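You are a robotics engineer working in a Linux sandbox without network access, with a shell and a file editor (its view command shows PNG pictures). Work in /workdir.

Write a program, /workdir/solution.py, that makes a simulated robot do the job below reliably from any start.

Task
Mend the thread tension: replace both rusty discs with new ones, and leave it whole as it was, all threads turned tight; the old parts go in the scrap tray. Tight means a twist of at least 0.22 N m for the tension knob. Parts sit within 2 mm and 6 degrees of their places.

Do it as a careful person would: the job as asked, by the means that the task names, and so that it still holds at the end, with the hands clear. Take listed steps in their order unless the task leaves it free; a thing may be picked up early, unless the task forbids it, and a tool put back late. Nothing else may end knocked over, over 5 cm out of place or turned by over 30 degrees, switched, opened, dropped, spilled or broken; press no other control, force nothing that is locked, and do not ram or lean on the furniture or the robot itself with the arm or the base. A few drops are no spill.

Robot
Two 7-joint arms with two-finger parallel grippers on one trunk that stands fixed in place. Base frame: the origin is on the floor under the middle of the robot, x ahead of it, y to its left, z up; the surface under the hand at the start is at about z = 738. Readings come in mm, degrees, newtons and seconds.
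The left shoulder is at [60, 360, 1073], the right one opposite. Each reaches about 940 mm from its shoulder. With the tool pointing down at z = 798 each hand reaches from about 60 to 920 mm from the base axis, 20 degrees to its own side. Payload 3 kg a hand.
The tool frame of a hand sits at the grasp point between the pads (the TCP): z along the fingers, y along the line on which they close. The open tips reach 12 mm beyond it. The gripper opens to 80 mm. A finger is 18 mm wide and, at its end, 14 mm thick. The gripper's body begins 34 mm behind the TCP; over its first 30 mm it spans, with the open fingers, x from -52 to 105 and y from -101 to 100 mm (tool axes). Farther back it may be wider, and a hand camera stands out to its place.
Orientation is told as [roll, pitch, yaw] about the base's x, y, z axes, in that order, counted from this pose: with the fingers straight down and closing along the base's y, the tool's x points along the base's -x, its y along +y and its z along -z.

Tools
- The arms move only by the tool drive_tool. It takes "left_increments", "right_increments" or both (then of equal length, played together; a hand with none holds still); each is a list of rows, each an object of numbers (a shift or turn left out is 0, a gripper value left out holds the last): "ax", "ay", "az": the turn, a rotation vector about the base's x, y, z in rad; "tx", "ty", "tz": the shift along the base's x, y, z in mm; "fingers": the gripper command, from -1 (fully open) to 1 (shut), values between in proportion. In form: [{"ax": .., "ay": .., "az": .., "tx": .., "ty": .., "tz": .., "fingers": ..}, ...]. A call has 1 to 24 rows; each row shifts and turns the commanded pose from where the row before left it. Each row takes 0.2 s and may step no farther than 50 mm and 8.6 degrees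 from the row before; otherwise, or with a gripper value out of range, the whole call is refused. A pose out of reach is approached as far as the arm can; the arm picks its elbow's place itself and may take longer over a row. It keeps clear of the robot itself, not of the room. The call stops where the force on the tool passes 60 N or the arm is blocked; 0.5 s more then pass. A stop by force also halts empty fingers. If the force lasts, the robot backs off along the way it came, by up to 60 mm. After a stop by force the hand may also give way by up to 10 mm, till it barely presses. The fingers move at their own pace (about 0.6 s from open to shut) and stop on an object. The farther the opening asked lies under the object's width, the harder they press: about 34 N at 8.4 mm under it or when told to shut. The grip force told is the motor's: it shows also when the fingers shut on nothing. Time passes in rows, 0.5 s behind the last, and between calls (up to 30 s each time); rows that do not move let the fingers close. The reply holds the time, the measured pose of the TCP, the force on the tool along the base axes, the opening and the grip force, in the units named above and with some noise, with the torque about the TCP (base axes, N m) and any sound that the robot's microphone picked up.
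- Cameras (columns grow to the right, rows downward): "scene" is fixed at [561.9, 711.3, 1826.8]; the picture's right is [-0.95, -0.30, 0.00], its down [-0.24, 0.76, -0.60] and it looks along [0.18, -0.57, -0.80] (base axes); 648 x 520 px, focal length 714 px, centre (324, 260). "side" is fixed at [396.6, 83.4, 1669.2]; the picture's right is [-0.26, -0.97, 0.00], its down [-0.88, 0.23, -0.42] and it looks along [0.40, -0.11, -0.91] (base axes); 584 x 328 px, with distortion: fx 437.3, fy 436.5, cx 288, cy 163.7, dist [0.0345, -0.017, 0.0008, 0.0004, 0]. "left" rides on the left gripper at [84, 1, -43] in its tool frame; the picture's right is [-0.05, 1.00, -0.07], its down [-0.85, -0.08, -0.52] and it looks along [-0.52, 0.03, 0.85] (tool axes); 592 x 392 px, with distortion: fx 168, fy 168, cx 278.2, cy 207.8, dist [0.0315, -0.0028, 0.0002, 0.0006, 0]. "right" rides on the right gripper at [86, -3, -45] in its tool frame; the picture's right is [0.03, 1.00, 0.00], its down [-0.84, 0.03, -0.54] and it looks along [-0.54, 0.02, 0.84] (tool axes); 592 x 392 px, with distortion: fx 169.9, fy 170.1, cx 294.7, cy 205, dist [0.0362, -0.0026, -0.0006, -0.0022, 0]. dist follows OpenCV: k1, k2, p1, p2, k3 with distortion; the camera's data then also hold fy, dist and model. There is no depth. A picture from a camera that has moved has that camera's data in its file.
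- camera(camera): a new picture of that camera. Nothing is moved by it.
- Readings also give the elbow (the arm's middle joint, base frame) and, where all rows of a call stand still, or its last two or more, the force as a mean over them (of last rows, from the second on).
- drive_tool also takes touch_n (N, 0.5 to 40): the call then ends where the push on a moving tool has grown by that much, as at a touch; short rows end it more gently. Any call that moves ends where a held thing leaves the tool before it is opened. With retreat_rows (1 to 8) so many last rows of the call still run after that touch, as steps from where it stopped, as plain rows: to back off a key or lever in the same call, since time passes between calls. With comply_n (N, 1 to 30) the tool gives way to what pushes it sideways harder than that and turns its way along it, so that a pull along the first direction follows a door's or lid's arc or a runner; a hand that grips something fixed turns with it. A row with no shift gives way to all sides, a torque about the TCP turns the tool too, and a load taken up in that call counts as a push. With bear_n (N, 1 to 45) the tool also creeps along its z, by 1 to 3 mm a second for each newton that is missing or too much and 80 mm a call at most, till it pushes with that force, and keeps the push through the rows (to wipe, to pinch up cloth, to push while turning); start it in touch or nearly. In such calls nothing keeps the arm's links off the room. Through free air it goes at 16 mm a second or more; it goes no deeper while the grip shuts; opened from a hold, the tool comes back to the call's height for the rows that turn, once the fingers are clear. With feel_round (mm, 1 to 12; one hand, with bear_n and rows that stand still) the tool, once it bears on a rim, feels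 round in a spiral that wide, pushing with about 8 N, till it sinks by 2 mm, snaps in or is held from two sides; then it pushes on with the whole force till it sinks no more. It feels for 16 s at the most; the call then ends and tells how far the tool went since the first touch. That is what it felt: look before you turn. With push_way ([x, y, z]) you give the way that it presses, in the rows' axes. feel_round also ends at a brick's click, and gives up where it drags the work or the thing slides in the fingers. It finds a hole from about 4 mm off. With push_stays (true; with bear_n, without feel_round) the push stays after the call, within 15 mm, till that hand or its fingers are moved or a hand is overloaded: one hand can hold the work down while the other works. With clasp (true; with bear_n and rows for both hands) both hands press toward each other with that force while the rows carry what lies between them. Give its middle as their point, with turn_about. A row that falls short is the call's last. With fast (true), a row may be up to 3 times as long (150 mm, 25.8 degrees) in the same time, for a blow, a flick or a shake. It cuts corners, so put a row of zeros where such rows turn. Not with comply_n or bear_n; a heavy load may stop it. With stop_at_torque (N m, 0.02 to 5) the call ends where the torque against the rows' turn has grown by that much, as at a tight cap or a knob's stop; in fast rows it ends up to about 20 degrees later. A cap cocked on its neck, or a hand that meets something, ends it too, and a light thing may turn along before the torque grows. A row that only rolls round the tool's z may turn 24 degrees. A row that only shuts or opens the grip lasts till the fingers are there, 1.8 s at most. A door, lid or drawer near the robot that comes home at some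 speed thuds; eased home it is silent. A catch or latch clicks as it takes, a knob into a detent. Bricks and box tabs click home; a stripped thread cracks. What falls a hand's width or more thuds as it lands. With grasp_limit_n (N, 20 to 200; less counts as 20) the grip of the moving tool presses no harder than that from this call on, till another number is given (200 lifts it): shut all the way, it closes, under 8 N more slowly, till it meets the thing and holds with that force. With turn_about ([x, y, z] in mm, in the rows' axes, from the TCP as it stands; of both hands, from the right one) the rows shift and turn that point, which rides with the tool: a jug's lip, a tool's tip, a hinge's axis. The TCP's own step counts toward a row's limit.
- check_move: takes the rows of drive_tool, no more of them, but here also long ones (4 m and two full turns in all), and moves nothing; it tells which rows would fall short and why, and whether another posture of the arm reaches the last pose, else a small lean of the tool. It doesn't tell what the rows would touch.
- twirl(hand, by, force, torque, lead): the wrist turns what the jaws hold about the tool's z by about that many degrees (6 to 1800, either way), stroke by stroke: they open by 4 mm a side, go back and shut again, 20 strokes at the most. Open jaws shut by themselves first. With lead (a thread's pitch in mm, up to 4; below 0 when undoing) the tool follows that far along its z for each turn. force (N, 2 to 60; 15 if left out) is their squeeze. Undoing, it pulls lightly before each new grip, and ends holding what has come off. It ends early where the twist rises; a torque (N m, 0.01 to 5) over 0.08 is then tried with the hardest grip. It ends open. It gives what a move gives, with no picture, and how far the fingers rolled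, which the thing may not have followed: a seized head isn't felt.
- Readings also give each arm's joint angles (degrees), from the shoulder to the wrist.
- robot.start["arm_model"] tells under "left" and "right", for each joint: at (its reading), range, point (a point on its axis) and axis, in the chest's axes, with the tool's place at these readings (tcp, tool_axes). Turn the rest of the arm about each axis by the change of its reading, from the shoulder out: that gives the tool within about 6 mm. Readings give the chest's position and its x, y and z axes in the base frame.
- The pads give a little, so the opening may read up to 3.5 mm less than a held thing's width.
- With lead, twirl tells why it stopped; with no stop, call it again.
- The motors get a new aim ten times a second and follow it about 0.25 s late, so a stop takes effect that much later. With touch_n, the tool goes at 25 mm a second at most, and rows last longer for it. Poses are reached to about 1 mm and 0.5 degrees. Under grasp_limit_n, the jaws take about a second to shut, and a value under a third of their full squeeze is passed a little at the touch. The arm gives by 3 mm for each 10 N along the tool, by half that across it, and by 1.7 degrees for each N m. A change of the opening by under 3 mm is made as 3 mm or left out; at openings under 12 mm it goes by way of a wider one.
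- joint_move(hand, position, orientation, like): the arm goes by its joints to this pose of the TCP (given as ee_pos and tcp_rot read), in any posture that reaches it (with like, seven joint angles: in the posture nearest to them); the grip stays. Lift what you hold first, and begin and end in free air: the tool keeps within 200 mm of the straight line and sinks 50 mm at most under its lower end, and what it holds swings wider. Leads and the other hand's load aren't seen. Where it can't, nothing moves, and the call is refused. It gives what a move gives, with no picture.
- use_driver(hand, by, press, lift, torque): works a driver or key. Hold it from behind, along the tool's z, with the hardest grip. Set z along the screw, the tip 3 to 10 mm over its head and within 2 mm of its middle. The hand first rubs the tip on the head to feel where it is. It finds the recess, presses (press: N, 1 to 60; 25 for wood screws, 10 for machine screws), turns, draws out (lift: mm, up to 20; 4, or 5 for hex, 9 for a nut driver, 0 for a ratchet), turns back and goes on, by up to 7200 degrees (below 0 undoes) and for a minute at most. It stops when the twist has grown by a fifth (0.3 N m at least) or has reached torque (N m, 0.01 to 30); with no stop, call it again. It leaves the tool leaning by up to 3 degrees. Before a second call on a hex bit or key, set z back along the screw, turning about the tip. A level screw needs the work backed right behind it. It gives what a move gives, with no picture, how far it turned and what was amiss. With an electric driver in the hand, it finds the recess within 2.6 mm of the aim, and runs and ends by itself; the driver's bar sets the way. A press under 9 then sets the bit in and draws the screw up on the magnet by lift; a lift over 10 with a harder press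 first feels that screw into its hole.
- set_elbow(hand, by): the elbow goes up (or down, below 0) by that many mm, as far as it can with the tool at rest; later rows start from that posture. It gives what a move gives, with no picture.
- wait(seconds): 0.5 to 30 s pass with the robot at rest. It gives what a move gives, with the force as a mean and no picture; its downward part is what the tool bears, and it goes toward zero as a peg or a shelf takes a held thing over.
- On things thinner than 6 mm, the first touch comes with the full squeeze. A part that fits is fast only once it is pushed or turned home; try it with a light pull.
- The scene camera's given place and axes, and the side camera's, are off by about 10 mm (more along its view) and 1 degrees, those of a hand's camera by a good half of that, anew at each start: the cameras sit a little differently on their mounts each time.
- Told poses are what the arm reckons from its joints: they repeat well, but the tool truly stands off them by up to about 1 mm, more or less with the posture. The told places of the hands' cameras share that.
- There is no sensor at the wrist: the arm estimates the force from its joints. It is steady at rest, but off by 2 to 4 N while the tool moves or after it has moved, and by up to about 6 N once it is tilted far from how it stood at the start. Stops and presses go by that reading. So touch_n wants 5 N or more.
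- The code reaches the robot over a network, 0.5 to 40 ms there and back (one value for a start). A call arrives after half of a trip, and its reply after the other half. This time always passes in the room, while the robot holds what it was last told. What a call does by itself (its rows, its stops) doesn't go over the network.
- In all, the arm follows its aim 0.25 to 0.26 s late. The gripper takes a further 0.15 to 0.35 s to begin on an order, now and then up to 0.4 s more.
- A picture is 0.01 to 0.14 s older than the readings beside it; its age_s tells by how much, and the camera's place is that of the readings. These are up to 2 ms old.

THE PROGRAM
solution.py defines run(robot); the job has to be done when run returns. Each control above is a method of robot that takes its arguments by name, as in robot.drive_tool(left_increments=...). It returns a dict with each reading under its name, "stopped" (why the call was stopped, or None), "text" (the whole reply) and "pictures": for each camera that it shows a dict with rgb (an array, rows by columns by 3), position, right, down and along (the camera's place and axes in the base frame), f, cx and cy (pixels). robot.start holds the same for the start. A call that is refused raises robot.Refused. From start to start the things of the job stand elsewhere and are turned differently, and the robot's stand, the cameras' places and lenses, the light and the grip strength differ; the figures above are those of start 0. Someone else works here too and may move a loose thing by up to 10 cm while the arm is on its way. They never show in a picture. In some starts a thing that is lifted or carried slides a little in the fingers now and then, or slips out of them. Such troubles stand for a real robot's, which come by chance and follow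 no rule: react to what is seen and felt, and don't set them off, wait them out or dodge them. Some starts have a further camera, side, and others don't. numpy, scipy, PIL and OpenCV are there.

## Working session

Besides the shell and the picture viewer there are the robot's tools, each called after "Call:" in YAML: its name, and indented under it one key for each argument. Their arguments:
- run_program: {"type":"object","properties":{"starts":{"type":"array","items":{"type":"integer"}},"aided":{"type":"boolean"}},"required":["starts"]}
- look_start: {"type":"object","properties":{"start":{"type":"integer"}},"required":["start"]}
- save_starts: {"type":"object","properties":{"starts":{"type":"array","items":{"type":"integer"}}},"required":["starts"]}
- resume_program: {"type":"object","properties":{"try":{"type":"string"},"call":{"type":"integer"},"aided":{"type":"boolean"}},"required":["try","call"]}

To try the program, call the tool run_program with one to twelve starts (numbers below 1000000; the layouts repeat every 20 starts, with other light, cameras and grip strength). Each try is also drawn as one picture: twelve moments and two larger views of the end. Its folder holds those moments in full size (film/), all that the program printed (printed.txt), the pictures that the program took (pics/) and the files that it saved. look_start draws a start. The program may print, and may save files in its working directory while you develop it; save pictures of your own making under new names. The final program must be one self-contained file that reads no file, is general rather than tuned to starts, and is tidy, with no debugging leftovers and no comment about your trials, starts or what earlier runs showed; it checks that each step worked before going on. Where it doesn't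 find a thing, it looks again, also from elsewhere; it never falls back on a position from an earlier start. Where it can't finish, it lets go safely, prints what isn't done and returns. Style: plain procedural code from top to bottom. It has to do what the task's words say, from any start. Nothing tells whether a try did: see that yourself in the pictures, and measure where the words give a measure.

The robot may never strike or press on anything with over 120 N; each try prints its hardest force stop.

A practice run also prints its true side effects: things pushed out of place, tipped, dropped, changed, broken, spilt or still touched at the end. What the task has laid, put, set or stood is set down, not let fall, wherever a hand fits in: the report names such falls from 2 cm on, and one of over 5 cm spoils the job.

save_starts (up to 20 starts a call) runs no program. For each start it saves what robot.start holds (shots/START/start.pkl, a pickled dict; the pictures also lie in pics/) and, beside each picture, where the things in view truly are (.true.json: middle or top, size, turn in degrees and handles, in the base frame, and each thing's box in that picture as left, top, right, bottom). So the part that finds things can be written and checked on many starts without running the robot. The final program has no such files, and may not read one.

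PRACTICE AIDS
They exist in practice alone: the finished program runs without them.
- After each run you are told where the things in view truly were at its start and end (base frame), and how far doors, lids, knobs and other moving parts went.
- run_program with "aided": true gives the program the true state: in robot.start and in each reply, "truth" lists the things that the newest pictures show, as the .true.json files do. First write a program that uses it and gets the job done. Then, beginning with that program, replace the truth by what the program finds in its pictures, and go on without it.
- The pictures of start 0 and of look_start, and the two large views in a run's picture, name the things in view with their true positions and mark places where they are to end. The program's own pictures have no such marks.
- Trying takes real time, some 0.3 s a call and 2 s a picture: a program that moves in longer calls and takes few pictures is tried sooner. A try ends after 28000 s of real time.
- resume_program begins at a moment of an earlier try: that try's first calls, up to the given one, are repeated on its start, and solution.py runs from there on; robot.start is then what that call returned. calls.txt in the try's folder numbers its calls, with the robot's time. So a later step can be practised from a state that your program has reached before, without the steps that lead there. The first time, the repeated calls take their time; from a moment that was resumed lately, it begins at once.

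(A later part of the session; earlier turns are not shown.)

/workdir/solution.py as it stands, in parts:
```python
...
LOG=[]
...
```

Call:
run_program:
  starts: [0]
  aided: true

```text
start 0: the program ran to its end; ended at 77 s after 103 calls; force stops 0; side effects: none; picture: runs/010_start0/film.png
truly, at the start (base frame, mm): tension disc middle [782.0, -177.0, 759.0], turned -93.0 degrees; tension disc middle [790.0, -243.0, 759.0], turned 113.0 degrees; spring cup middle [770.0, 15.0, 806.0], turned -103.0 degrees; tension spring middle [770.0, 15.0, 818.0], turned -103.0 degrees; tension knob middle [770.0, 15.0, 841.0], turned 68.0 degrees; rusty disc middle [770.0, 15.0, 796.0], turned -103.0 degrees; rusty disc middle [770.0, 15.0, 800.0], turned -103.0 degrees; scrap tray top [761.0, 198.0, 742.0], turned -133.0 degrees; peg board middle [786.0, -210.0, 751.0], turned -83.0 degrees; scrap tray middle [761.0, 198.0, 750.0], turned -133.0 degrees
truly, at the end (base frame, mm): tension disc middle [782.0, -177.0, 759.0], turned -93.0 degrees; tension disc middle [790.0, -243.0, 759.0], turned 113.0 degrees; spring cup middle [770.0, 15.0, 806.0], turned -103.0 degrees; tension spring middle [770.0, 15.0, 818.0], turned -104.0 degrees; tension knob middle [770.0, 15.0, 841.0], turned -107.0 degrees; rusty disc middle [770.0, 15.0, 796.0], turned -103.0 degrees; rusty disc middle [770.0, 15.0, 800.0], turned -103.0 degrees; scrap tray top [761.0, 198.0, 742.0], turned -133.0 degrees; scrap tray middle [761.0, 198.0, 750.0], turned -133.0 degrees; leaflet middle [1013.0, -18.0, 874.0], turned -106.0 degrees; peg board middle [786.0, -210.0, 751.0], turned -83.0 degrees
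0 0 -360.0 -0.07 28.1 |  -55 -55.0 0.0 28.1 |  -60 -60.0 -0.08 28.1 |  -65 -65.0 -0.06 28.1 |  -70 -70.0 -0.03 28.1 |  -75 -74.0 -0.11 28.1 |  -80 -80.0 0.06 28.1 |  -85 -84.0 -0.01 28.1 |  -90 -89.0 -0.13 28.1 |  -95 -94.0 -0.06 28.1 |  -100 -99.0 -0.02 28.1 |  -105 -104.0 -0.08 28.1 |  -110 -108.0 -0.1 27.9 |  -115 -113.0 -0.1 27.9 |  -120 -118.0 -0.1 27.9 |  -125 -123.0 -0.05 27.9 |  -130 -128.0 -0.14 27.9 |  -135 -133.0 -0.15 27.9 |  -140 -138.0 -0.21 27.9 |  -145 -143.0 -0.18 27.9 |  -150 -148.0 -0.02 27.9 |  -155 -153.0 -0.06 27.9 |  -160 -158.0 -0.12 27.9 |  -165 -163.0 -0.15 27.9 |  -170 -168.0 -0.15 27.9 |  -175 -170.0 0.0 27.7 |  -180 -174.0 -0.09 27.7 |  -185 -179.0 -0.31 27.7 |  -190 -184.0 -0.07 27.7 |  -194 -188.0 0.1 27.7 |  -199 -193.0 0.29 27.6 |  -204 -198.0 0.13 27.6 |  -209 -201.0 0.15 27.6 |  -214 -205.0 0.31 27.7 |  -219 -209.0 0.33 27.7 |  -224 -209.0 0.23 28.1 |  -230 -209.0 0.26 28.3 | open -230 -209.0 -0.05 44.3 | u -225 -209.0 -0.2 28.1 | u -220 -209.0 -0.09 27.7 | u -216 -209.0 -0.54 27.6 | u -211 -205.0 -0.52 27.7 | u -206 -200.0 -0.46 27.7 | u -200 -195.0 -0.25 27.7 | u -195 -190.0 -0.29 27.7 | u -190 -185.0 -0.31 27.7 | u -185 -180.0 -0.08 27.7 | u -180 -175.0 0.14 27.7 | open -180 -175.0 0.01 43.7 |
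```

```bash
cd /workdir; cat > aided1.py <<'E'
import numpy as np, cv2, pickle
from scipy.spatial.transform import Rotation as Rot
DOWN=np.diag([-1.,1,-1])
now={}; aim={}; LOG=[]
def note(r):
    now.update(r)
    ex=[l for l in r['text'].split('\n') if not l.startswith(('left_','right_','time','chest','taken')) and 'joints allow' not in l and 'as much as was asked' not in l]
    if ex: print('   !!',now['time'],ex)
    return r
def att(yaw,lean): return Rot.from_euler('yz',[-lean,yaw],degrees=True).as_matrix()@DOWN
def pos(h): return np.array(now[h+'_ee_pos'],float)
def rot(h): return Rot.from_euler('xyz',now[h+'_tcp_rot'],degrees=True).as_matrix()@DOWN
def gap(h): return now[h+'_finger_gap']
def move(h,xy=None,z=None,yaw=None,lean=None,step=40,turn=8,opening=None,still=0,**kw):
    a=aim[h]; p0=a['p']
    p1=np.r_[p0[:2] if xy is None else xy[:2],p0[2] if z is None else z]
    y0,l0=a['yaw'],a['lean']; y1=y0 if yaw is None else yaw; l1=l0 if lean is None else lean
    n=int(max(1,np.ceil(np.linalg.norm(p1-p0)/step),np.ceil(np.hypot(y1-y0,l1-l0)/turn)))
    rows=[]; R=a['R']
    for i in range(1,n+1):
        R1=att(y0+(y1-y0)*i/n,l0+(l1-l0)*i/n)
        rows.append(dict(zip(['tx','ty','tz','ax','ay','az'],map(float,np.r_[(p1-p0)/n,Rot.from_matrix(R1@R.T).as_rotvec()])))); R=R1
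    if opening is not None: rows[0]['fingers']=1-opening/40
    rows+=[{}]*still
    a.update(p=p1,yaw=y1,lean=l1,R=R)
    for i in range(0,len(rows),24):
        r=note(bot.drive_tool(**{h+'_increments':rows[i:i+24]},**kw))
        if r['stopped']:
            u=(p1-p0)/max(np.linalg.norm(p1-p0),1e-6)
            if "row's line" in r['stopped'] and y0==y1 and l0==l1: a['p']=p0+u*((pos(h)-p0)@u)
            else: a.update(p=pos(h),R=rot(h),yaw=now[h+'_tcp_rot'][2],lean=-now[h+'_tcp_rot'][1])
            return False
    return True
def grip(h,g):
    note(bot.drive_tool(**{h+'_increments':[{'fingers':1-g/40},{},{}]})); return gap(h)
def snap(h,tag):
    r=note(bot.camera(camera=h))
    LOG.append(dict(tag=tag,h=h,pic=r['pictures'][h],truth=r['truth'],now={k:v for k,v in now.items() if k.startswith(('left','right','time'))}))
    return r['truth']
def T(tr,name): return [t for t in tr if t['name']==name and 'centre' in t]
def rep(h,tag,*names):
    tr=snap(h,tag); o=[]
    for n in names:
        for t in T(tr,n):
            d=rot(h).T@(np.array(t['centre'])-pos(h))
            if n!='tension disc' or np.linalg.norm(d)<25 or gap(h)<5: o.append((n[-6:],[int(round(v)) for v in d],t['tilt']))
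    print(tag,now['time'],'gap',gap(h),o)
    return tr
SH={'left':np.array([60,360.]),'right':np.array([60,-360.])}
def dist(h,p): return np.linalg.norm(np.array(p[:2])-SH[h])
def azim(h,p): d=np.array(p[:2])-SH[h]; return float(np.clip(np.degrees(np.arctan2(d[1],d[0])),-30,30))
def needlean(h,p,z):
    for l in range(0,40):
        t=np.radians(l)
        if np.hypot(dist(h,p)-207*np.sin(t)-88*np.cos(t),z+207*np.cos(t)-88*np.sin(t)-1073)<712: return l
    return 99
def home(h):
    move(h,z=max(aim[h]['p'][2],950)); move(h,[470,380*(1 if h=='left' else -1)],1020,0,0)
def touch(h,z,f=6): return not move(h,z=z,step=2,touch_n=f)
def job():
    tr=bot.start['truth']
    for h in SH: aim[h]=dict(p=pos(h),R=rot(h),yaw=0.,lean=0.)
    for h in SH: home(h); tr=tr+snap(h,'home')
    snap('scene','scene')
    k=T(tr,'tension knob')[0]; c=np.array(k['centre'][:2]); tray=T(tr,'scrap tray')[0]; tab=tray['foot_top_z'][0]
    s=(min(t['foot_top_z'][0] for t in T(tr,'rusty disc'))-tab)/56
    pegs=np.array(T(tr,'tension disc')[0]['centre'])
    h=min(SH,key=lambda h:dist(h,c)); o='left' if h=='right' else 'right'; Y=azim(h,c); HI=tab+114*s+35
    print('main',h,dist(h,c),'s',s,'tab',tab)
    move(h,c-[120,0],tab+200,0); tr2=snap(h,'survey'); print([ (t['centre'],t['yaw'],t['size']) for t in T(tr+tr2,'leaflet')][:1])
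    obst=[(np.array(t['centre'][:2]),r) for n,r in (('scrap tray',135),('tension disc',105),('tension knob',165)) for t in T(tr,n)]
    spots=[]
    for i in range(3):
        C=[c+[dx,dy] for dx in range(-260,-100,10) for dy in range(-200,201,10)]
        C=[q for q in C if all(np.linalg.norm(q-p)>r for p,r in obst)]
        q=min(C,key=lambda q:np.linalg.norm(q-c)+.3*abs(q[1])); spots.append(q); obst.append((q,80))
    move(h,spots[0],tab+120); snap(h,'fingers'); grip(h,44); snap(h,'fingers'); grip(h,16); snap(h,'fingers')
    move(h,z=tab+25); touch(h,tab); print('table',pos(h)[2]-tab); zt=pos(h)[2]
    move(h,z=HI); move(h,c,opening=70,still=2); snap(h,'stack'); grip(h,4); touch(h,tab+100); print('knobtop',pos(h)[2]-zt,(pos(h)[2]-zt)/s); ztop=pos(h)[2]-12
    move(h,z=ztop+18,opening=48); move(h,yaw=-90,turn=20); move(h,z=ztop-6*s,step=8,still=2)
    for i in range(20):
        g=grip(h,0); a=pos(h); move(h,z=aim[h]['p'][2]+.5,yaw=90,turn=20,still=2); b=pos(h); z=aim[h]['p'][2]
        if i<6: c=((a+b)/2)[:2]
        if i==0: print('knob gap',g,g/s,now[h+'_finger_force'])
        if i>6:
            move(h,z=z+5,step=1.5,still=2)
            if pos(h)[2]-b[2]>3: break
        move(h,c,z); grip(h,g+14); move(h,yaw=-90,turn=20)
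    print('strokes',i+1,c-k['centre'][:2],'rise',z-ztop+6*s); N=i+1
    def put(h,q,z,*names):
        rep(h,'lifted',*names)
        move(h,q,lean=needlean(h,q,z)); move(h,z=z+14); rep(h,'carried',*names); touch(h,z-8); g=gap(h); grip(h,g+12); move(h,z=zt+60,opening=70,still=1); snap(h,'put'); move(h,z=HI)
    move(h,z=HI,step=8); move(h,yaw=0,turn=20); put(h,spots[2],zt+5,'tension knob')
    move(h,c,opening=27.5*s,still=2); snap(h,'noknob'); move(h,z=tab+88*s+12,step=10); touch(h,tab+60*s+12); print('disc top',(pos(h)[2]-zt)/s); zd=pos(h)[2]-12
    move(h,z=zd+13.3,still=2); print('cup gap',grip(h,0)/s); move(h,z=HI,step=8); put(h,spots[1],zt+1,'spring cup','tension spring')
    move(h,c,opening=4,still=3); touch(h,tab+90*s); zs=pos(h)[2]-12; print('stud',(pos(h)[2]-zt)/s,zs-zd); move(h,z=HI,opening=70,still=3);snap(h,'nocup')
    L=30; Ya=np.clip(Y,-20,20); move(h,yaw=Ya,lean=L,opening=30*s+12); ax=att(Ya,L)[:,2]; P=np.r_[c,zd-3.8*s]-7*ax
    move(h,P); move(h,z=P[2]+15,step=12); print('lean free',move(h,z=P[2],step=3,touch_n=8,still=2)); print('old gap',grip(h,0)/s); rep(h,'leaned','rusty disc')
    print('slid off',move(h,z=zs+20,step=4,touch_n=15)); move(h,z=HI); tr=rep(h,'off','rusty disc')
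    tray=(T(snap('scene','scene'),'scrap tray') or [tray])[0]
    def lay(q,z):
        move(h,q,yaw=azim(h,q),lean=14); move(h,z=z+25); rep(h,'carried','rusty disc'); touch(h,z); grip(h,gap(h)+10); move(h,z=zt+60); rep(h,'put','rusty disc'); move(h,z=HI)
    def pick(h,name,q,dz,cross=True):
        move(h,q,yaw=0,lean=0,opening=70); move(h,z=zt+60,still=1); tr=T(snap(h,'prepick'),name)
        t=min(tr,key=lambda t:np.linalg.norm(t['centre'][:2]-q)); q2=np.array(t['centre'][:2])
        if np.linalg.norm(q2-q)>8: print('   !! MOVED',name,q2-q,t['tilt'])
        if cross:
            move(h,q2,yaw=90,opening=46); move(h,z=zt+8,step=15); touch(h,zt-5); move(h,z=pos(h)[2]+dz,still=1); grip(h,0); q2[0]=pos(h)[0]; grip(h,44); move(h,z=zt+8); move(h,yaw=0,turn=20); move(h,q2)
        else: move(h,q2,opening=46); move(h,z=zt+8,step=15)
        touch(h,zt-5); move(h,z=pos(h)[2]+dz,still=1); grip(h,0); off=q2[0]-pos(h)[0]; rep(h,'gripped',name); move(h,z=HI,step=25); return off
    if needlean(h,tray['centre'],tab+16)<=14: lay(tray['centre'],zt)
    else:
        lay(spots[0],zt-4); home(h); move(o,spots[0],HI); pick(o,'rusty disc',spots[0],.7,False); put(o,tray['centre'],zt+4,'rusty disc'); home(o); move(h,spots[0],HI)
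    move(h,c,yaw=0,lean=0,opening=70,still=2); snap(h,'bare')
    def thread(off,zlo,*names):
        move(h,c-[off,0],yaw=0,lean=0); move(h,z=zs+24); rep(h,'over',*names)
        for i,d in enumerate((0,0,1.5,-1.5,3,-3,4.5,-4.5)):
            move(h,c+[d-off,0],zs+20,still=2); e=pos(h)[:2]-aim[h]['p'][:2]
            st=touch(h,zs+(6 if names[0]=='tension knob' else 3),7); print('   try',d,np.round(e,1),st,round(pos(h)[2]-zs,1))
            if not st or names[0]=='tension knob' and pos(h)[2]-zs<12.5: break
            move(h,z=zs+20)
        if names[0]!='tension knob':
            st=not move(h,z=zlo,step=4,touch_n=10); print('   down',st,round(pos(h)[2]-12-zd,1)); grip(h,gap(h)+10); move(h,z=HI,step=15); grip(h,70); rep(h,'placed',*names)
    for j in range(2):
        f=h if needlean(h,pegs,tab+30)<3 else o
        if f!=h: home(h)
        move(f,pegs[:2]-[40,0],HI,azim(f,pegs),0,opening=70,still=2); D=[t for t in T(snap(f,'pegs'),'tension disc') if t['centre'][2]<tab+40]
        t=min(D,key=lambda t:dist(f,t['centre'])); q=np.array(t['centre']); L=needlean(f,q,tab+30)
        move(f,q,zt+60,lean=L,still=1); t=min(T(snap(f,'peg'),'tension disc'),key=lambda t:np.linalg.norm(t['centre']-q))
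        if np.linalg.norm(t['centre']-q)>3: print('   !! MOVED pegs',t['centre']-q)
        q=np.array(t['centre'])-8*aim[f]['R'][:,2]; pegs=q
        move(f,q,opening=46,still=2); move(f,z=q[2],step=10,still=1); grip(f,0); rep(f,'gripped','tension disc'); move(f,z=q[2]+15,step=4); move(f,z=HI); put(f,spots[0],zt,'tension disc')
        if f!=h: home(f); move(h,spots[0],HI)
        thread(pick(h,'tension disc',spots[0],.6),zs-32.5,'tension disc')
    thread(pick(h,'spring cup',spots[1],1),zd+12,'spring cup','tension spring')
    thread(pick(h,'tension knob',spots[2],4),0,'tension knob')
    move(h,z=aim[h]['p'][2]-2.5,yaw=-90,turn=10); z=pos(h)[2]
    for i in range(N+3):
        move(h,c,z); grip(h,44); move(h,yaw=90,turn=20,still=1); grip(h,0); z-=.5; o=[]
        for y in ((-90,) if i<N-2 else (50,5,-40,-90)): move(h,z=z-(2 if i==0 else 0),yaw=y,turn=15,still=2); o.append((now[h+'_torque'][2],gap(h)))
        print(i,o,end=' ')
    grip(h,44); move(h,z=HI,opening=70); tr=snap(h,'end'); print('\nEND',[(t['name'][-6:],np.round(np.array(t['centre'])-k['centre']).tolist(),t['tilt']) for t in tr if t['name'][:3] in('ten','spr')])
    home(h)
def run(robot):
    global bot
    bot=robot; note(robot.start)
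    try: job()
    finally: pickle.dump(LOG,open('log.pkl','wb'))
E
cp aided1.py solution.py
```

```text
(no output)
```

Call:
run_program:
  starts: [18]
  aided: true

```text
start 18: the program ran to its end; ended at 545 s after 375 calls; force stops 0; side effects: none; picture: runs/011_start18/film.png
truly, at the start (base frame, mm): tension disc middle [582.0, -224.0, 756.0], turned -52.0 degrees; tension disc middle [614.0, -292.0, 756.0], turned 96.0 degrees; spring cup middle [674.0, -66.0, 810.0], turned -84.0 degrees; tension spring middle [674.0, -66.0, 823.0], turned -84.0 degrees; tension knob middle [674.0, -66.0, 851.0], turned -146.0 degrees; rusty disc middle [674.0, -66.0, 798.0], turned -84.0 degrees; rusty disc middle [674.0, -66.0, 803.0], turned -84.0 degrees; scrap tray top [634.0, 147.0, 736.0], turned -104.0 degrees; scrap tray middle [634.0, 147.0, 744.0], turned -104.0 degrees; peg board middle [598.0, -258.0, 747.0], turned -65.0 degrees; leaflet middle [899.0, -25.0, 859.0], turned -89.0 degrees
truly, at the end (base frame, mm): tension disc middle [510.0, 101.0, 734.0], turned -52.0 degrees; tension disc middle [673.0, -67.0, 798.0], turned 96.0 degrees; spring cup middle [674.0, -67.0, 805.0], turned -80.0 degrees; tension spring middle [674.0, -66.0, 819.0], turned -83.0 degrees; tension knob middle [674.0, -66.0, 849.0], turned -9.0 degrees; rusty disc middle [634.0, 148.0, 738.0], turned -72.0 degrees; rusty disc middle [636.0, 149.0, 742.0], turned -72.0 degrees; scrap tray top [634.0, 147.0, 736.0], turned -104.0 degrees; peg board middle [598.0, -258.0, 747.0], turned -65.0 degrees; scrap tray middle [634.0, 147.0, 744.0], turned -104.0 degrees
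 [0, 0, 9], 0), ('spring', [0, 0, -4], 0)]
carried 149.6 gap 27.4 [('ng cup', [-1, 1, 9], 0), ('spring', [0, 0, -5], 0)]
stud 101.76249999999996 43.89999999999998
lean free True
old gap 28.962500000000002
leaned 173.2 gap 33.1 [('y disc', [1, -1, 9], 0), ('y disc', [-2, -1, 5], 0)]
slid off True
off 177.7 gap 33.1 [('y disc', [1, 0, 8], 0), ('y disc', [-1, 0, 5], 0)]
carried 180.9 gap 33.1 [('y disc', [1, 0, 10], 16), ('y disc', [-1, 0, 5], 16)]
put 186.6 gap 43.0 [('y disc', [15, 1, 65], 0), ('y disc', [12, 1, 61], 0)]
gripped 198.4 gap 32.6 [('n disc', [-1, -1, 8], 0)]
lifted 200.9 gap 32.6 [('n disc', [-1, -1, 9], 0)]
carried 204.0 gap 32.6 [('n disc', [-1, 0, 9], 0)]
gripped 230.6 gap 0.0 [('n disc', [12, 98, 11], 0), ('n disc', [-92, -295, -12], 0)]
over 234.9 gap 0.0 [('n disc', [162, 167, 140], 0), ('n disc', [58, -226, 117], 0)]
   try 0 [-0.9  0. ] True 12.0
   try 0 [-1.2 -0.2] True 11.8
   try 1.5 [-0.6 -0.9] True 11.6
   try -1.5 [-0.4 -0.1] True 11.7
   try 3 [-1.1 -0.7] True 12.0
   try -3 [-0.9 -0.4] True 11.7
   try 4.5 [-1.  -0.4] True 11.8
   try -4.5 [-0.8 -0.2] True 12.0
   down True 43.8
placed 272.1 gap 69.8 []
gripped 280.7 gap 32.8 [('n disc', [-1, -1, 8], 0)]
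lifted 283.3 gap 32.8 [('n disc', [0, 0, 8], 0)]
carried 286.8 gap 32.8 [('n disc', [0, 0, 9], 0)]
gripped 312.6 gap 32.6 [('n disc', [0, 0, 11], 0)]
over 316.9 gap 32.6 [('n disc', [0, 0, 11], 0)]
   try 0 [-0.7 -0.9] False 2.4
   down False -0.4
placed 327.6 gap 69.5 []
gripped 348.9 gap 27.4 [('ng cup', [-1, -1, 8], 0)]
over 353.2 gap 27.4 [('ng cup', [0, 0, 8], 0), ('spring', [-1, 0, -5], 0)]
   try 0 [-0.  -0.7] False 2.8
   down False -0.3
placed 363.7 gap 70.4 [('ng cup', [-1, 0, 91], 0), ('spring', [0, 1, 77], 0)]
gripped 385.2 gap 31.9 [('n knob', [-1, 0, 3], 0)]
over 389.4 gap 31.9 [('n knob', [-1, 0, 3], 0)]
   try 0 [ 0.5 -0.9] True 10.0
0 [(-0.01, 31.9)] 1 [(-0.12, 31.9)] 2 [(-0.19, 32.0)] 3 [(-0.1, 32.0)] 4 [(-0.09, 31.9)] 5 [(-0.14, 31.9)] 6 [(-0.03, 31.9)] 7 [(-0.08, 31.9)] 8 [(-0.19, 31.9), (0.04, 31.9), (-0.01, 31.9), (-0.02, 31.9)] 9 [(-0.11, 31.9), (-0.22, 31.9), (-0.19, 31.9), (-0.11, 31.9)] 10 [(-0.11, 31.9), (-0.06, 31.9), (-0.19, 31.9), (-0.18, 31.9)] 11 [(-0.19, 31.9), (-0.03, 31.9), (-0.15, 31.9), (0.05, 31.9)] 12 [(0.01, 31.9), (0.53, 31.1), (0.91, 31.9), (1.41, 31.3)] 
END [('n disc', [-164.0, 167.0, -117.0], 0), ('n disc', [-1.0, -1.0, -53.0], 0), ('ng cup', [0.0, -1.0, -46.0], 0), ('spring', [0.0, 0.0, -32.0], 0), ('n knob', [0.0, 0.0, -2.0], 0)]
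```

```bash
cd /workdir; d=$(ls -d runs/* | tail -1); head -30 $d/printed.txt | cut -c1-180
```

```text
main right 680.7584006092029 s 1.1428571428571428 tab 732.0
[([899.0, -25.0, 859.0], -89.0, [401.0, 184.0, 253.0])]
table 12.600000000000023
knobtop 130.79999999999995 114.44999999999996
knob gap 31.9 27.9125 61.1
strokes 10 [-0.15 -0.35] rise 4.999999999999967
lifted 121.8 gap 31.9 [('n knob', [0, 0, 8], 0)]
carried 125.7 gap 31.9 [('n knob', [-1, 0, 9], 0)]
disc top 63.34999999999998
cup gap 24.0625
lifted 145.9 gap 27.5 [('ng cup', [0, 0, 9], 0), ('spring', [0, 0, -4], 0)]
carried 149.6 gap 27.4 [('ng cup', [-1, 1, 9], 0), ('spring', [0, 0, -5], 0)]
stud 101.76249999999996 43.89999999999998
lean free True
old gap 28.962500000000002
leaned 173.2 gap 33.1 [('y disc', [1, -1, 9], 0), ('y disc', [-2, -1, 5], 0)]
slid off True
off 177.7 gap 33.1 [('y disc', [1, 0, 8], 0), ('y disc', [-1, 0, 5], 0)]
carried 180.9 gap 33.1 [('y disc', [1, 0, 10], 16), ('y disc', [-1, 0, 5], 16)]
put 186.6 gap 43.0 [('y disc', [15, 1, 65], 0), ('y disc', [12, 1, 61], 0)]
gripped 198.4 gap 32.6 [('n disc', [-1, -1, 8], 0)]
lifted 200.9 gap 32.6 [('n disc', [-1, -1, 9], 0)]
carried 204.0 gap 32.6 [('n disc', [-1, 0, 9], 0)]
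gripped 230.6 gap 0.0 [('n disc', [12, 98, 11], 0), ('n disc', [-92, -295, -12], 0)]
over 234.9 gap 0.0 [('n disc', [162, 167, 140], 0), ('n disc', [58, -226, 117], 0)]
   try 0 [-0.9  0. ] True 12.0
   try 0 [-1.2 -0.2] True 11.8
   try 1.5 [-0.6 -0.9] True 11.6
   try -1.5 [-0.4 -0.1] True 11.7
   try 3 [-1.1 -0.7] True 12.0
```

```bash
cd /workdir; python3 - <<'E'
s=open('aided1.py').read()
s=s.replace("""rep(h,'gripped',name); move(h,z=HI,step=25); return off""","""rep(h,'gripped',name)
        if gap(h)<10 and n<2: print('   !! MISSED',name); move(h,z=zt+60); return pick(h,name,q,dz,cross,n+1)
        move(h,z=HI,step=25); return off""").replace("def pick(h,name,q,dz,cross=True):","def pick(h,name,q,dz,cross=True,n=0):")
s=s.replace("""    print(tag,now['time'],'gap',gap(h),o)
""","""    print(tag,now['time'],'gap',gap(h),o)
    if tag in('lifted','carried','off','over') and gap(h)<20:
        print('   !! DROPPED'); move(h,z=900,lean=0); bot.wait(seconds=3); snap(h,'drop'); print(snap('scene','drop')); raise StopIteration
""").replace("    finally: pickle","    except StopIteration: pass\n    finally: pickle")
open('aided1.py','w').write(s)
E
cp aided1.py solution.py
```

```text
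(no output)
```

Call:
run_program:
  starts: [1,2,3,5,7,9,10,11,12,14,16,19]
  aided: true

```text
start 1: the program ran to its end; ended at 520 s after 352 calls; force stops 0; side effects: none; picture: runs/012_start1/film.png
truly, at the start (base frame, mm): tension disc middle [834.0, -202.0, 756.0], turned -64.0 degrees; tension disc middle [846.0, -269.0, 756.0], turned -71.0 degrees; spring cup middle [782.0, 11.0, 805.0], turned -76.0 degrees; tension spring middle [782.0, 11.0, 818.0], turned -76.0 degrees; tension knob middle [782.0, 11.0, 843.0], turned 109.0 degrees; rusty disc middle [782.0, 11.0, 795.0], turned -76.0 degrees; rusty disc middle [782.0, 11.0, 799.0], turned -76.0 degrees; scrap tray top [706.0, 194.0, 739.0], turned -43.0 degrees; scrap tray middle [706.0, 194.0, 747.0], turned -43.0 degrees; peg board middle [840.0, -236.0, 749.0], turned -80.0 degrees
truly, at the end (base frame, mm): tension disc middle [783.0, 11.0, 795.0], turned -65.0 degrees; tension disc middle [783.0, 11.0, 799.0], turned -72.0 degrees; spring cup middle [782.0, 11.0, 805.0], turned -78.0 degrees; tension spring middle [783.0, 12.0, 817.0], turned -79.0 degrees; tension knob middle [782.0, 11.0, 841.0], turned -177.0 degrees; rusty disc middle [708.0, 194.0, 741.0], turned -72.0 degrees; rusty disc middle [710.0, 194.0, 745.0], turned -72.0 degrees; scrap tray top [706.0, 194.0, 739.0], turned -43.0 degrees; scrap tray middle [706.0, 194.0, 747.0], turned -43.0 degrees
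)]
table 11.799999999999955
knobtop 118.70000000000005 114.60689655172418
knob gap 28.6 27.613793103448273 58.6
strokes 9 [-0.15 -0.2 ] rise 4.50000000000005
lifted 114.0 gap 28.6 [('n knob', [-1, 0, 8], 0)]
carried 116.8 gap 28.6 [('n knob', [-1, 0, 7], 0)]
disc top 63.434482758620724
cup gap 23.944827586206895
lifted 135.2 gap 24.8 [('ng cup', [0, 0, 8], 0), ('spring', [0, 0, -4], 0)]
carried 138.3 gap 24.8 [('ng cup', [0, -1, 9], 0), ('spring', [0, 0, -3], 0)]
stud 102.05517241379314 40.0
lean free True
old gap 28.868965517241374
leaned 159.9 gap 29.9 [('y disc', [0, 0, 9], 0), ('y disc', [-2, 0, 6], 0)]
slid off True
off 164.1 gap 29.9 [('y disc', [1, 0, 9], 0), ('y disc', [-1, 0, 6], 0)]
carried 166.9 gap 29.9 [('y disc', [1, 0, 9], 16), ('y disc', [-1, 0, 5], 16)]
put 172.7 gap 39.8 [('y disc', [15, 0, 64], 0), ('y disc', [12, 0, 61], 0)]
gripped 189.5 gap 29.9 [('n disc', [-1, 0, 8], 0)]
lifted 191.9 gap 29.9 [('n disc', [-1, 0, 8], 0)]
carried 195.5 gap 29.9 [('n disc', [0, 0, 7], 0)]
gripped 228.4 gap 29.2 [('n disc', [0, 0, 10], 0)]
over 232.6 gap 29.2 [('n disc', [1, 1, 9], 0)]
   try 0 [1.1 0.5] False 2.6
   down False -4.4
placed 243.3 gap 70.4 []
gripped 258.2 gap 29.9 [('n disc', [0, -1, 7], 0)]
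lifted 260.6 gap 29.9 [('n disc', [0, -1, 7], 0)]
carried 264.4 gap 29.9 [('n disc', [0, 0, 7], 0)]
gripped 298.5 gap 29.6 [('n disc', [0, 0, 10], 0)]
over 302.5 gap 29.6 [('n disc', [0, 0, 10], 0)]
   try 0 [-0.   0.4] False 2.8
   down False -3.6
placed 312.9 gap 69.7 []
gripped 333.1 gap 24.8 [('ng cup', [-1, -1, 9], 0)]
over 337.3 gap 24.8 [('ng cup', [0, 0, 9], 0), ('spring', [-1, 0, -3], 0)]
   try 0 [0.2 0. ] False 3.2
   down False 1.0
placed 347.7 gap 69.7 [('ng cup', [0, 0, 83], 0), ('spring', [-1, 0, 70], 0)]
gripped 367.5 gap 28.6 [('n knob', [-1, 0, 6], 0)]
over 371.6 gap 28.6 [('n knob', [-1, 0, 5], 0)]
   try 0 [-0.5  0.1] True 11.5
0 [(-0.1, 28.6)] 1 [(-0.18, 28.2)] 2 [(-0.11, 28.2)] 3 [(-0.16, 28.2)] 4 [(-0.09, 28.2)] 5 [(-0.17, 28.2)] 6 [(-0.09, 28.2)] 7 [(-0.25, 28.2), (-0.11, 28.2), (-0.14, 28.2), (-0.17, 28.2)] 8 [(-0.19, 28.2), (-0.11, 28.2), (-0.08, 28.2), (-0.15, 28.2)] 9 [(-0.09, 28.2), (-0.26, 28.2), (-0.15, 28.2), (-0.13, 28.2)] 10 [(-0.14, 28.2), (-0.12, 28.2), (-0.12, 28.2), (-0.24, 28.2)] 11 [(-0.05, 28.2), (0.65, 28.2), (0.25, 28.2), (0.32, 28.9)] 
END [('n disc', [1.0, 0.0, -48.0], 0), ('n disc', [1.0, 0.0, -44.0], 0), ('ng cup', [0.0, 0.0, -38.0], 0), ('spring', [1.0, 1.0, -26.0], 0), ('n knob', [0.0, 0.0, -2.0], 0)]

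start 2: the program ran to its end; ended at 572 s after 390 calls; force stops 0; side effects: none; picture: runs/012_start2/film.png
truly, at the start (base frame, mm): tension disc middle [789.0, -115.0, 752.0], turned 79.0 degrees; tension disc middle [771.0, -179.0, 752.0], turned 79.0 degrees; spring cup middle [713.0, 101.0, 800.0], turned -83.0 degrees; tension spring middle [713.0, 101.0, 812.0], turned -83.0 degrees; tension knob middle [713.0, 101.0, 836.0], turned -13.0 degrees; rusty disc middle [713.0, 101.0, 790.0], turned -83.0 degrees; rusty disc middle [713.0, 101.0, 794.0], turned -83.0 degrees; scrap tray top [683.0, 275.0, 735.0], turned -53.0 degrees; scrap tray middle [683.0, 275.0, 743.0], turned -53.0 degrees
truly, at the end (base frame, mm): tension disc middle [713.0, 101.0, 794.0], turned 79.0 degrees; tension disc middle [713.0, 101.0, 790.0], turned 79.0 degrees; spring cup middle [713.0, 101.0, 800.0], turned -83.0 degrees; tension spring middle [713.0, 101.0, 812.0], turned -82.0 degrees; tension knob middle [713.0, 101.0, 835.0], turned -36.0 degrees; rusty disc middle [685.0, 275.0, 737.0], turned -71.0 degrees; rusty disc middle [685.0, 276.0, 741.0], turned -71.0 degrees; scrap tray top [683.0, 275.0, 735.0], turned -53.0 degrees; scrap tray middle [683.0, 275.0, 743.0], turned -53.0 degrees
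982456136
cup gap 24.070175438596493
lifted 145.0 gap 24.5 [('ng cup', [0, 1, 9], 0), ('spring', [0, 1, -3], 0)]
carried 148.1 gap 24.5 [('ng cup', [0, 0, 9], 0), ('spring', [0, 0, -3], 0)]
stud 101.7824561403509 39.30000000000007
lean free True
old gap 28.785964912280704
leaned 170.1 gap 29.3 [('y disc', [1, 1, 7], 0), ('y disc', [-1, 1, 4], 0)]
slid off True
off 174.3 gap 29.3 [('y disc', [1, 1, 8], 0), ('y disc', [-1, 1, 4], 0)]
carried 177.0 gap 29.3 [('y disc', [2, 1, 8], 16), ('y disc', [0, 1, 4], 16)]
put 182.6 gap 39.4 [('y disc', [14, 0, 64], 0), ('y disc', [13, 1, 60], 0)]
gripped 198.3 gap 28.6 [('n disc', [1, 0, 9], 0)]
lifted 200.8 gap 28.6 [('n disc', [0, 0, 9], 0)]
carried 204.0 gap 28.6 [('n disc', [1, 1, 9], 0)]
gripped 237.9 gap 28.8 [('n disc', [0, 1, 10], 0)]
over 241.9 gap 28.8 [('n disc', [0, 1, 10], 0)]
   try 0 [0.4 1.1] False 2.8
   down False -5.5
placed 252.6 gap 69.8 []
gripped 265.3 gap 28.8 [('n disc', [-1, 0, 9], 0)]
lifted 267.8 gap 28.8 [('n disc', [-1, 0, 9], 0)]
carried 271.1 gap 28.8 [('n disc', [-1, 1, 9], 0)]
gripped 304.6 gap 28.8 [('n disc', [2, 0, 10], 0)]
over 308.6 gap 28.8 [('n disc', [2, 1, 10], 0)]
   try 0 [1.9 1.9] True 11.8
   try 0 [1.9 1.9] True 11.9
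   try 1.5 [1.3 1.6] True 12.1
   try -1.5 [1.3 1.7] False 2.4
   down False -3.5
placed 331.2 gap 69.8 []
gripped 353.1 gap 24.2 [('ng cup', [2, 0, 9], 0)]
over 357.1 gap 24.2 [('ng cup', [1, 1, 9], 0), ('spring', [1, 1, -3], 0)]
   try 0 [1.8 1.2] True 12.0
   try 0 [1.  1.9] True 10.7
   try 1.5 [1.4 1.8] True 13.0
   try -1.5 [1.6 1.7] False 3.2
   down False 1.3
placed 378.9 gap 70.3 [('ng cup', [1, -1, 82], 0), ('spring', [1, -1, 70], 0)]
gripped 399.3 gap 27.6 [('n knob', [1, 0, 5], 0)]
over 403.3 gap 27.6 [('n knob', [1, 0, 5], 0)]
   try 0 [1.  1.7] True 14.4
   try 0 [1.  1.1] True 14.6
   try 1.5 [1.1 1.7] True 15.7
   try -1.5 [1.  1.2] True 10.4
0 [(0.0, 27.6)] 1 [(-0.03, 27.6)] 2 [(0.0, 27.6)] 3 [(-0.09, 27.6)] 4 [(-0.09, 27.6)] 5 [(0.03, 27.6)] 6 [(-0.08, 27.6)] 7 [(-0.08, 27.6)] 8 [(0.03, 27.6), (-0.01, 27.6), (-0.17, 27.6), (-0.09, 27.6)] 9 [(0.04, 27.6), (0.0, 27.6), (0.06, 27.6), (-0.15, 27.6)] 10 [(-0.13, 27.6), (0.13, 27.6), (0.19, 27.6), (0.55, 27.6)] 11 [(0.28, 27.8), (0.75, 27.8), (0.3, 28.1), (0.47, 28.1)] 12 [(0.1, 28.1), (0.6, 27.6), (0.45, 28.1), (0.59, 28.1)] 
END [('n disc', [0.0, 0.0, -42.0], 0), ('n disc', [0.0, 0.0, -46.0], 0), ('ng cup', [0.0, 0.0, -36.0], 0), ('spring', [0.0, 0.0, -24.0], 0), ('n knob', [0.0, 0.0, -1.0], 0)]

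start 3: the program ran to its end; ended at 618 s after 429 calls; force stops 0; side effects: none; picture: runs/012_start3/film.png
truly, at the start (base frame, mm): tension disc middle [697.0, -162.0, 759.0], turned -56.0 degrees; tension disc middle [747.0, -215.0, 759.0], turned -63.0 degrees; spring cup middle [728.0, 58.0, 811.0], turned -79.0 degrees; tension spring middle [728.0, 58.0, 824.0], turned -79.0 degrees; tension knob middle [728.0, 58.0, 849.0], turned -79.0 degrees; rusty disc middle [728.0, 58.0, 800.0], turned -79.0 degrees; rusty disc middle [728.0, 58.0, 804.0], turned -79.0 degrees; scrap tray top [590.0, 205.0, 740.0], turned -74.0 degrees; scrap tray middle [590.0, 205.0, 747.0], turned -74.0 degrees; peg board middle [722.0, -189.0, 750.0], turned -47.0 degrees
truly, at the end (base frame, mm): tension disc middle [729.0, 59.0, 800.0], turned -55.0 degrees; tension disc middle [602.0, 126.0, 738.0], turned -54.0 degrees; spring cup middle [728.0, 58.0, 807.0], turned -76.0 degrees; tension spring middle [728.0, 58.0, 820.0], turned -77.0 degrees; tension knob middle [549.0, 10.0, 748.0], turned 158.0 degrees; rusty disc middle [590.0, 207.0, 742.0], turned -75.0 degrees; rusty disc middle [592.0, 206.0, 746.0], turned -75.0 degrees; scrap tray top [590.0, 205.0, 740.0], turned -74.0 degrees; scrap tray middle [590.0, 205.0, 747.0], turned -74.0 degrees; peg board middle [722.0, -189.0, 750.0], turned -47.0 degrees
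.60000000000002
lean free True
old gap 28.812903225806448
leaned 190.6 gap 31.9 [('y disc', [0, 0, 10], 0), ('y disc', [-2, 0, 7], 0)]
slid off True
off 195.0 gap 31.9 [('y disc', [1, 1, 10], 0), ('y disc', [-1, 1, 6], 0)]
carried 198.0 gap 31.9 [('y disc', [1, 0, 10], 16), ('y disc', [-1, 0, 6], 16)]
put 203.2 gap 42.0 [('y disc', [15, 0, 64], 0), ('y disc', [13, 0, 61], 0)]
gripped 218.6 gap 31.4 [('n disc', [1, 0, 8], 0)]
lifted 221.0 gap 31.4 [('n disc', [0, 0, 9], 0)]
carried 223.8 gap 31.4 [('n disc', [0, 0, 9], 0)]
gripped 256.8 gap 31.4 [('n disc', [0, 1, 12], 0)]
over 260.7 gap 31.4 [('n disc', [1, 0, 12], 0)]
   try 0 [0.  0.9] False 3.5
   down False -1.4
placed 270.9 gap 69.6 []
gripped 284.0 gap 31.7 [('n disc', [1, 0, 8], 0)]
lifted 286.4 gap 31.7 [('n disc', [0, 0, 9], 0)]
carried 289.8 gap 31.7 [('n disc', [0, 0, 9], 0)]
gripped 322.8 gap 31.4 [('n disc', [-1, 0, 10], 0)]
over 326.8 gap 31.4 [('n disc', [-1, 0, 10], 0)]
   try 0 [-1.2  2. ] True 11.8
   try 0 [-1.  2.] True 11.9
   try 1.5 [-1.1  2.1] True 10.7
   try -1.5 [-0.9  2.1] True 12.1
   try 3 [-0.8  2. ] True 12.0
   try -3 [-1.2  1.9] True 11.9
   try 4.5 [-0.4  1.8] True 12.0
   try -4.5 [-0.5  1.8] True 11.9
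   down True 42.6
placed 362.7 gap 69.6 []
gripped 382.9 gap 26.4 [('ng cup', [0, 0, 9], 0)]
over 386.8 gap 26.4 [('ng cup', [-1, 0, 9], 0), ('spring', [-1, 1, -4], 0)]
   try 0 [-0.2  2.4] False 3.2
   down False 1.3
placed 397.6 gap 70.3 [('ng cup', [-1, -2, 91], 0), ('spring', [0, -2, 78], 0)]
gripped 417.7 gap 30.5 [('n knob', [2, 0, 5], 2)]
over 422.5 gap 30.5 [('n knob', [1, 1, 4], 2)]
   try 0 [-0.9  2.4] True 16.1
   try 0 [-1.   2.4] True 16.1
   try 1.5 [-1.4  2.2] True 16.0
   try -1.5 [-0.1  2.5] True 16.3
   try 3 [-0.8  2. ] True 16.0
   try -3 [-0.9  2.2] True 16.3
   try 4.5 [-1.2  2.8] True 16.2
   try -4.5 [-1.4  2.2] True 16.2
0 [(0.04, 0.0)] 1 [(0.13, 0.0)] 2 [(0.08, 0.0)] 3 [(-0.05, 0.0)] 4 [(-0.03, 0.0)] 5 [(0.12, 0.0)] 6 [(0.14, 0.0)] 7 [(0.03, 0.0)] 8 [(0.06, 0.0)] 9 [(0.13, 0.0)] 10 [(-0.1, 0.0), (-0.06, 0.0), (-0.03, 0.0), (0.04, 0.0)] 11 [(0.13, 0.0), (0.02, 0.0), (0.03, 0.0), (0.07, 0.0)] 12 [(-0.01, 0.0), (-0.03, 0.0), (0.02, 0.0), (0.05, 0.0)] 13 [(-0.01, 0.0), (-0.01, 0.0), (0.15, 0.0), (0.09, 0.0)] 14 [(-0.08, 0.0), (0.1, 0.0), (0.01, 0.0), (0.01, 0.0)] 
END [('n disc', [1.0, 1.0, -49.0], 0), ('n disc', [-126.0, 68.0, -111.0], 180), ('ng cup', [0.0, 0.0, -42.0], 0), ('spring', [0.0, 0.0, -29.0], 0), ('n knob', [-179.0, -48.0, -101.0], 180)]

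start 5: the program ran to its end; ended at 509 s after 363 calls; force stops 0; side effects: none; picture: runs/012_start5/film.png
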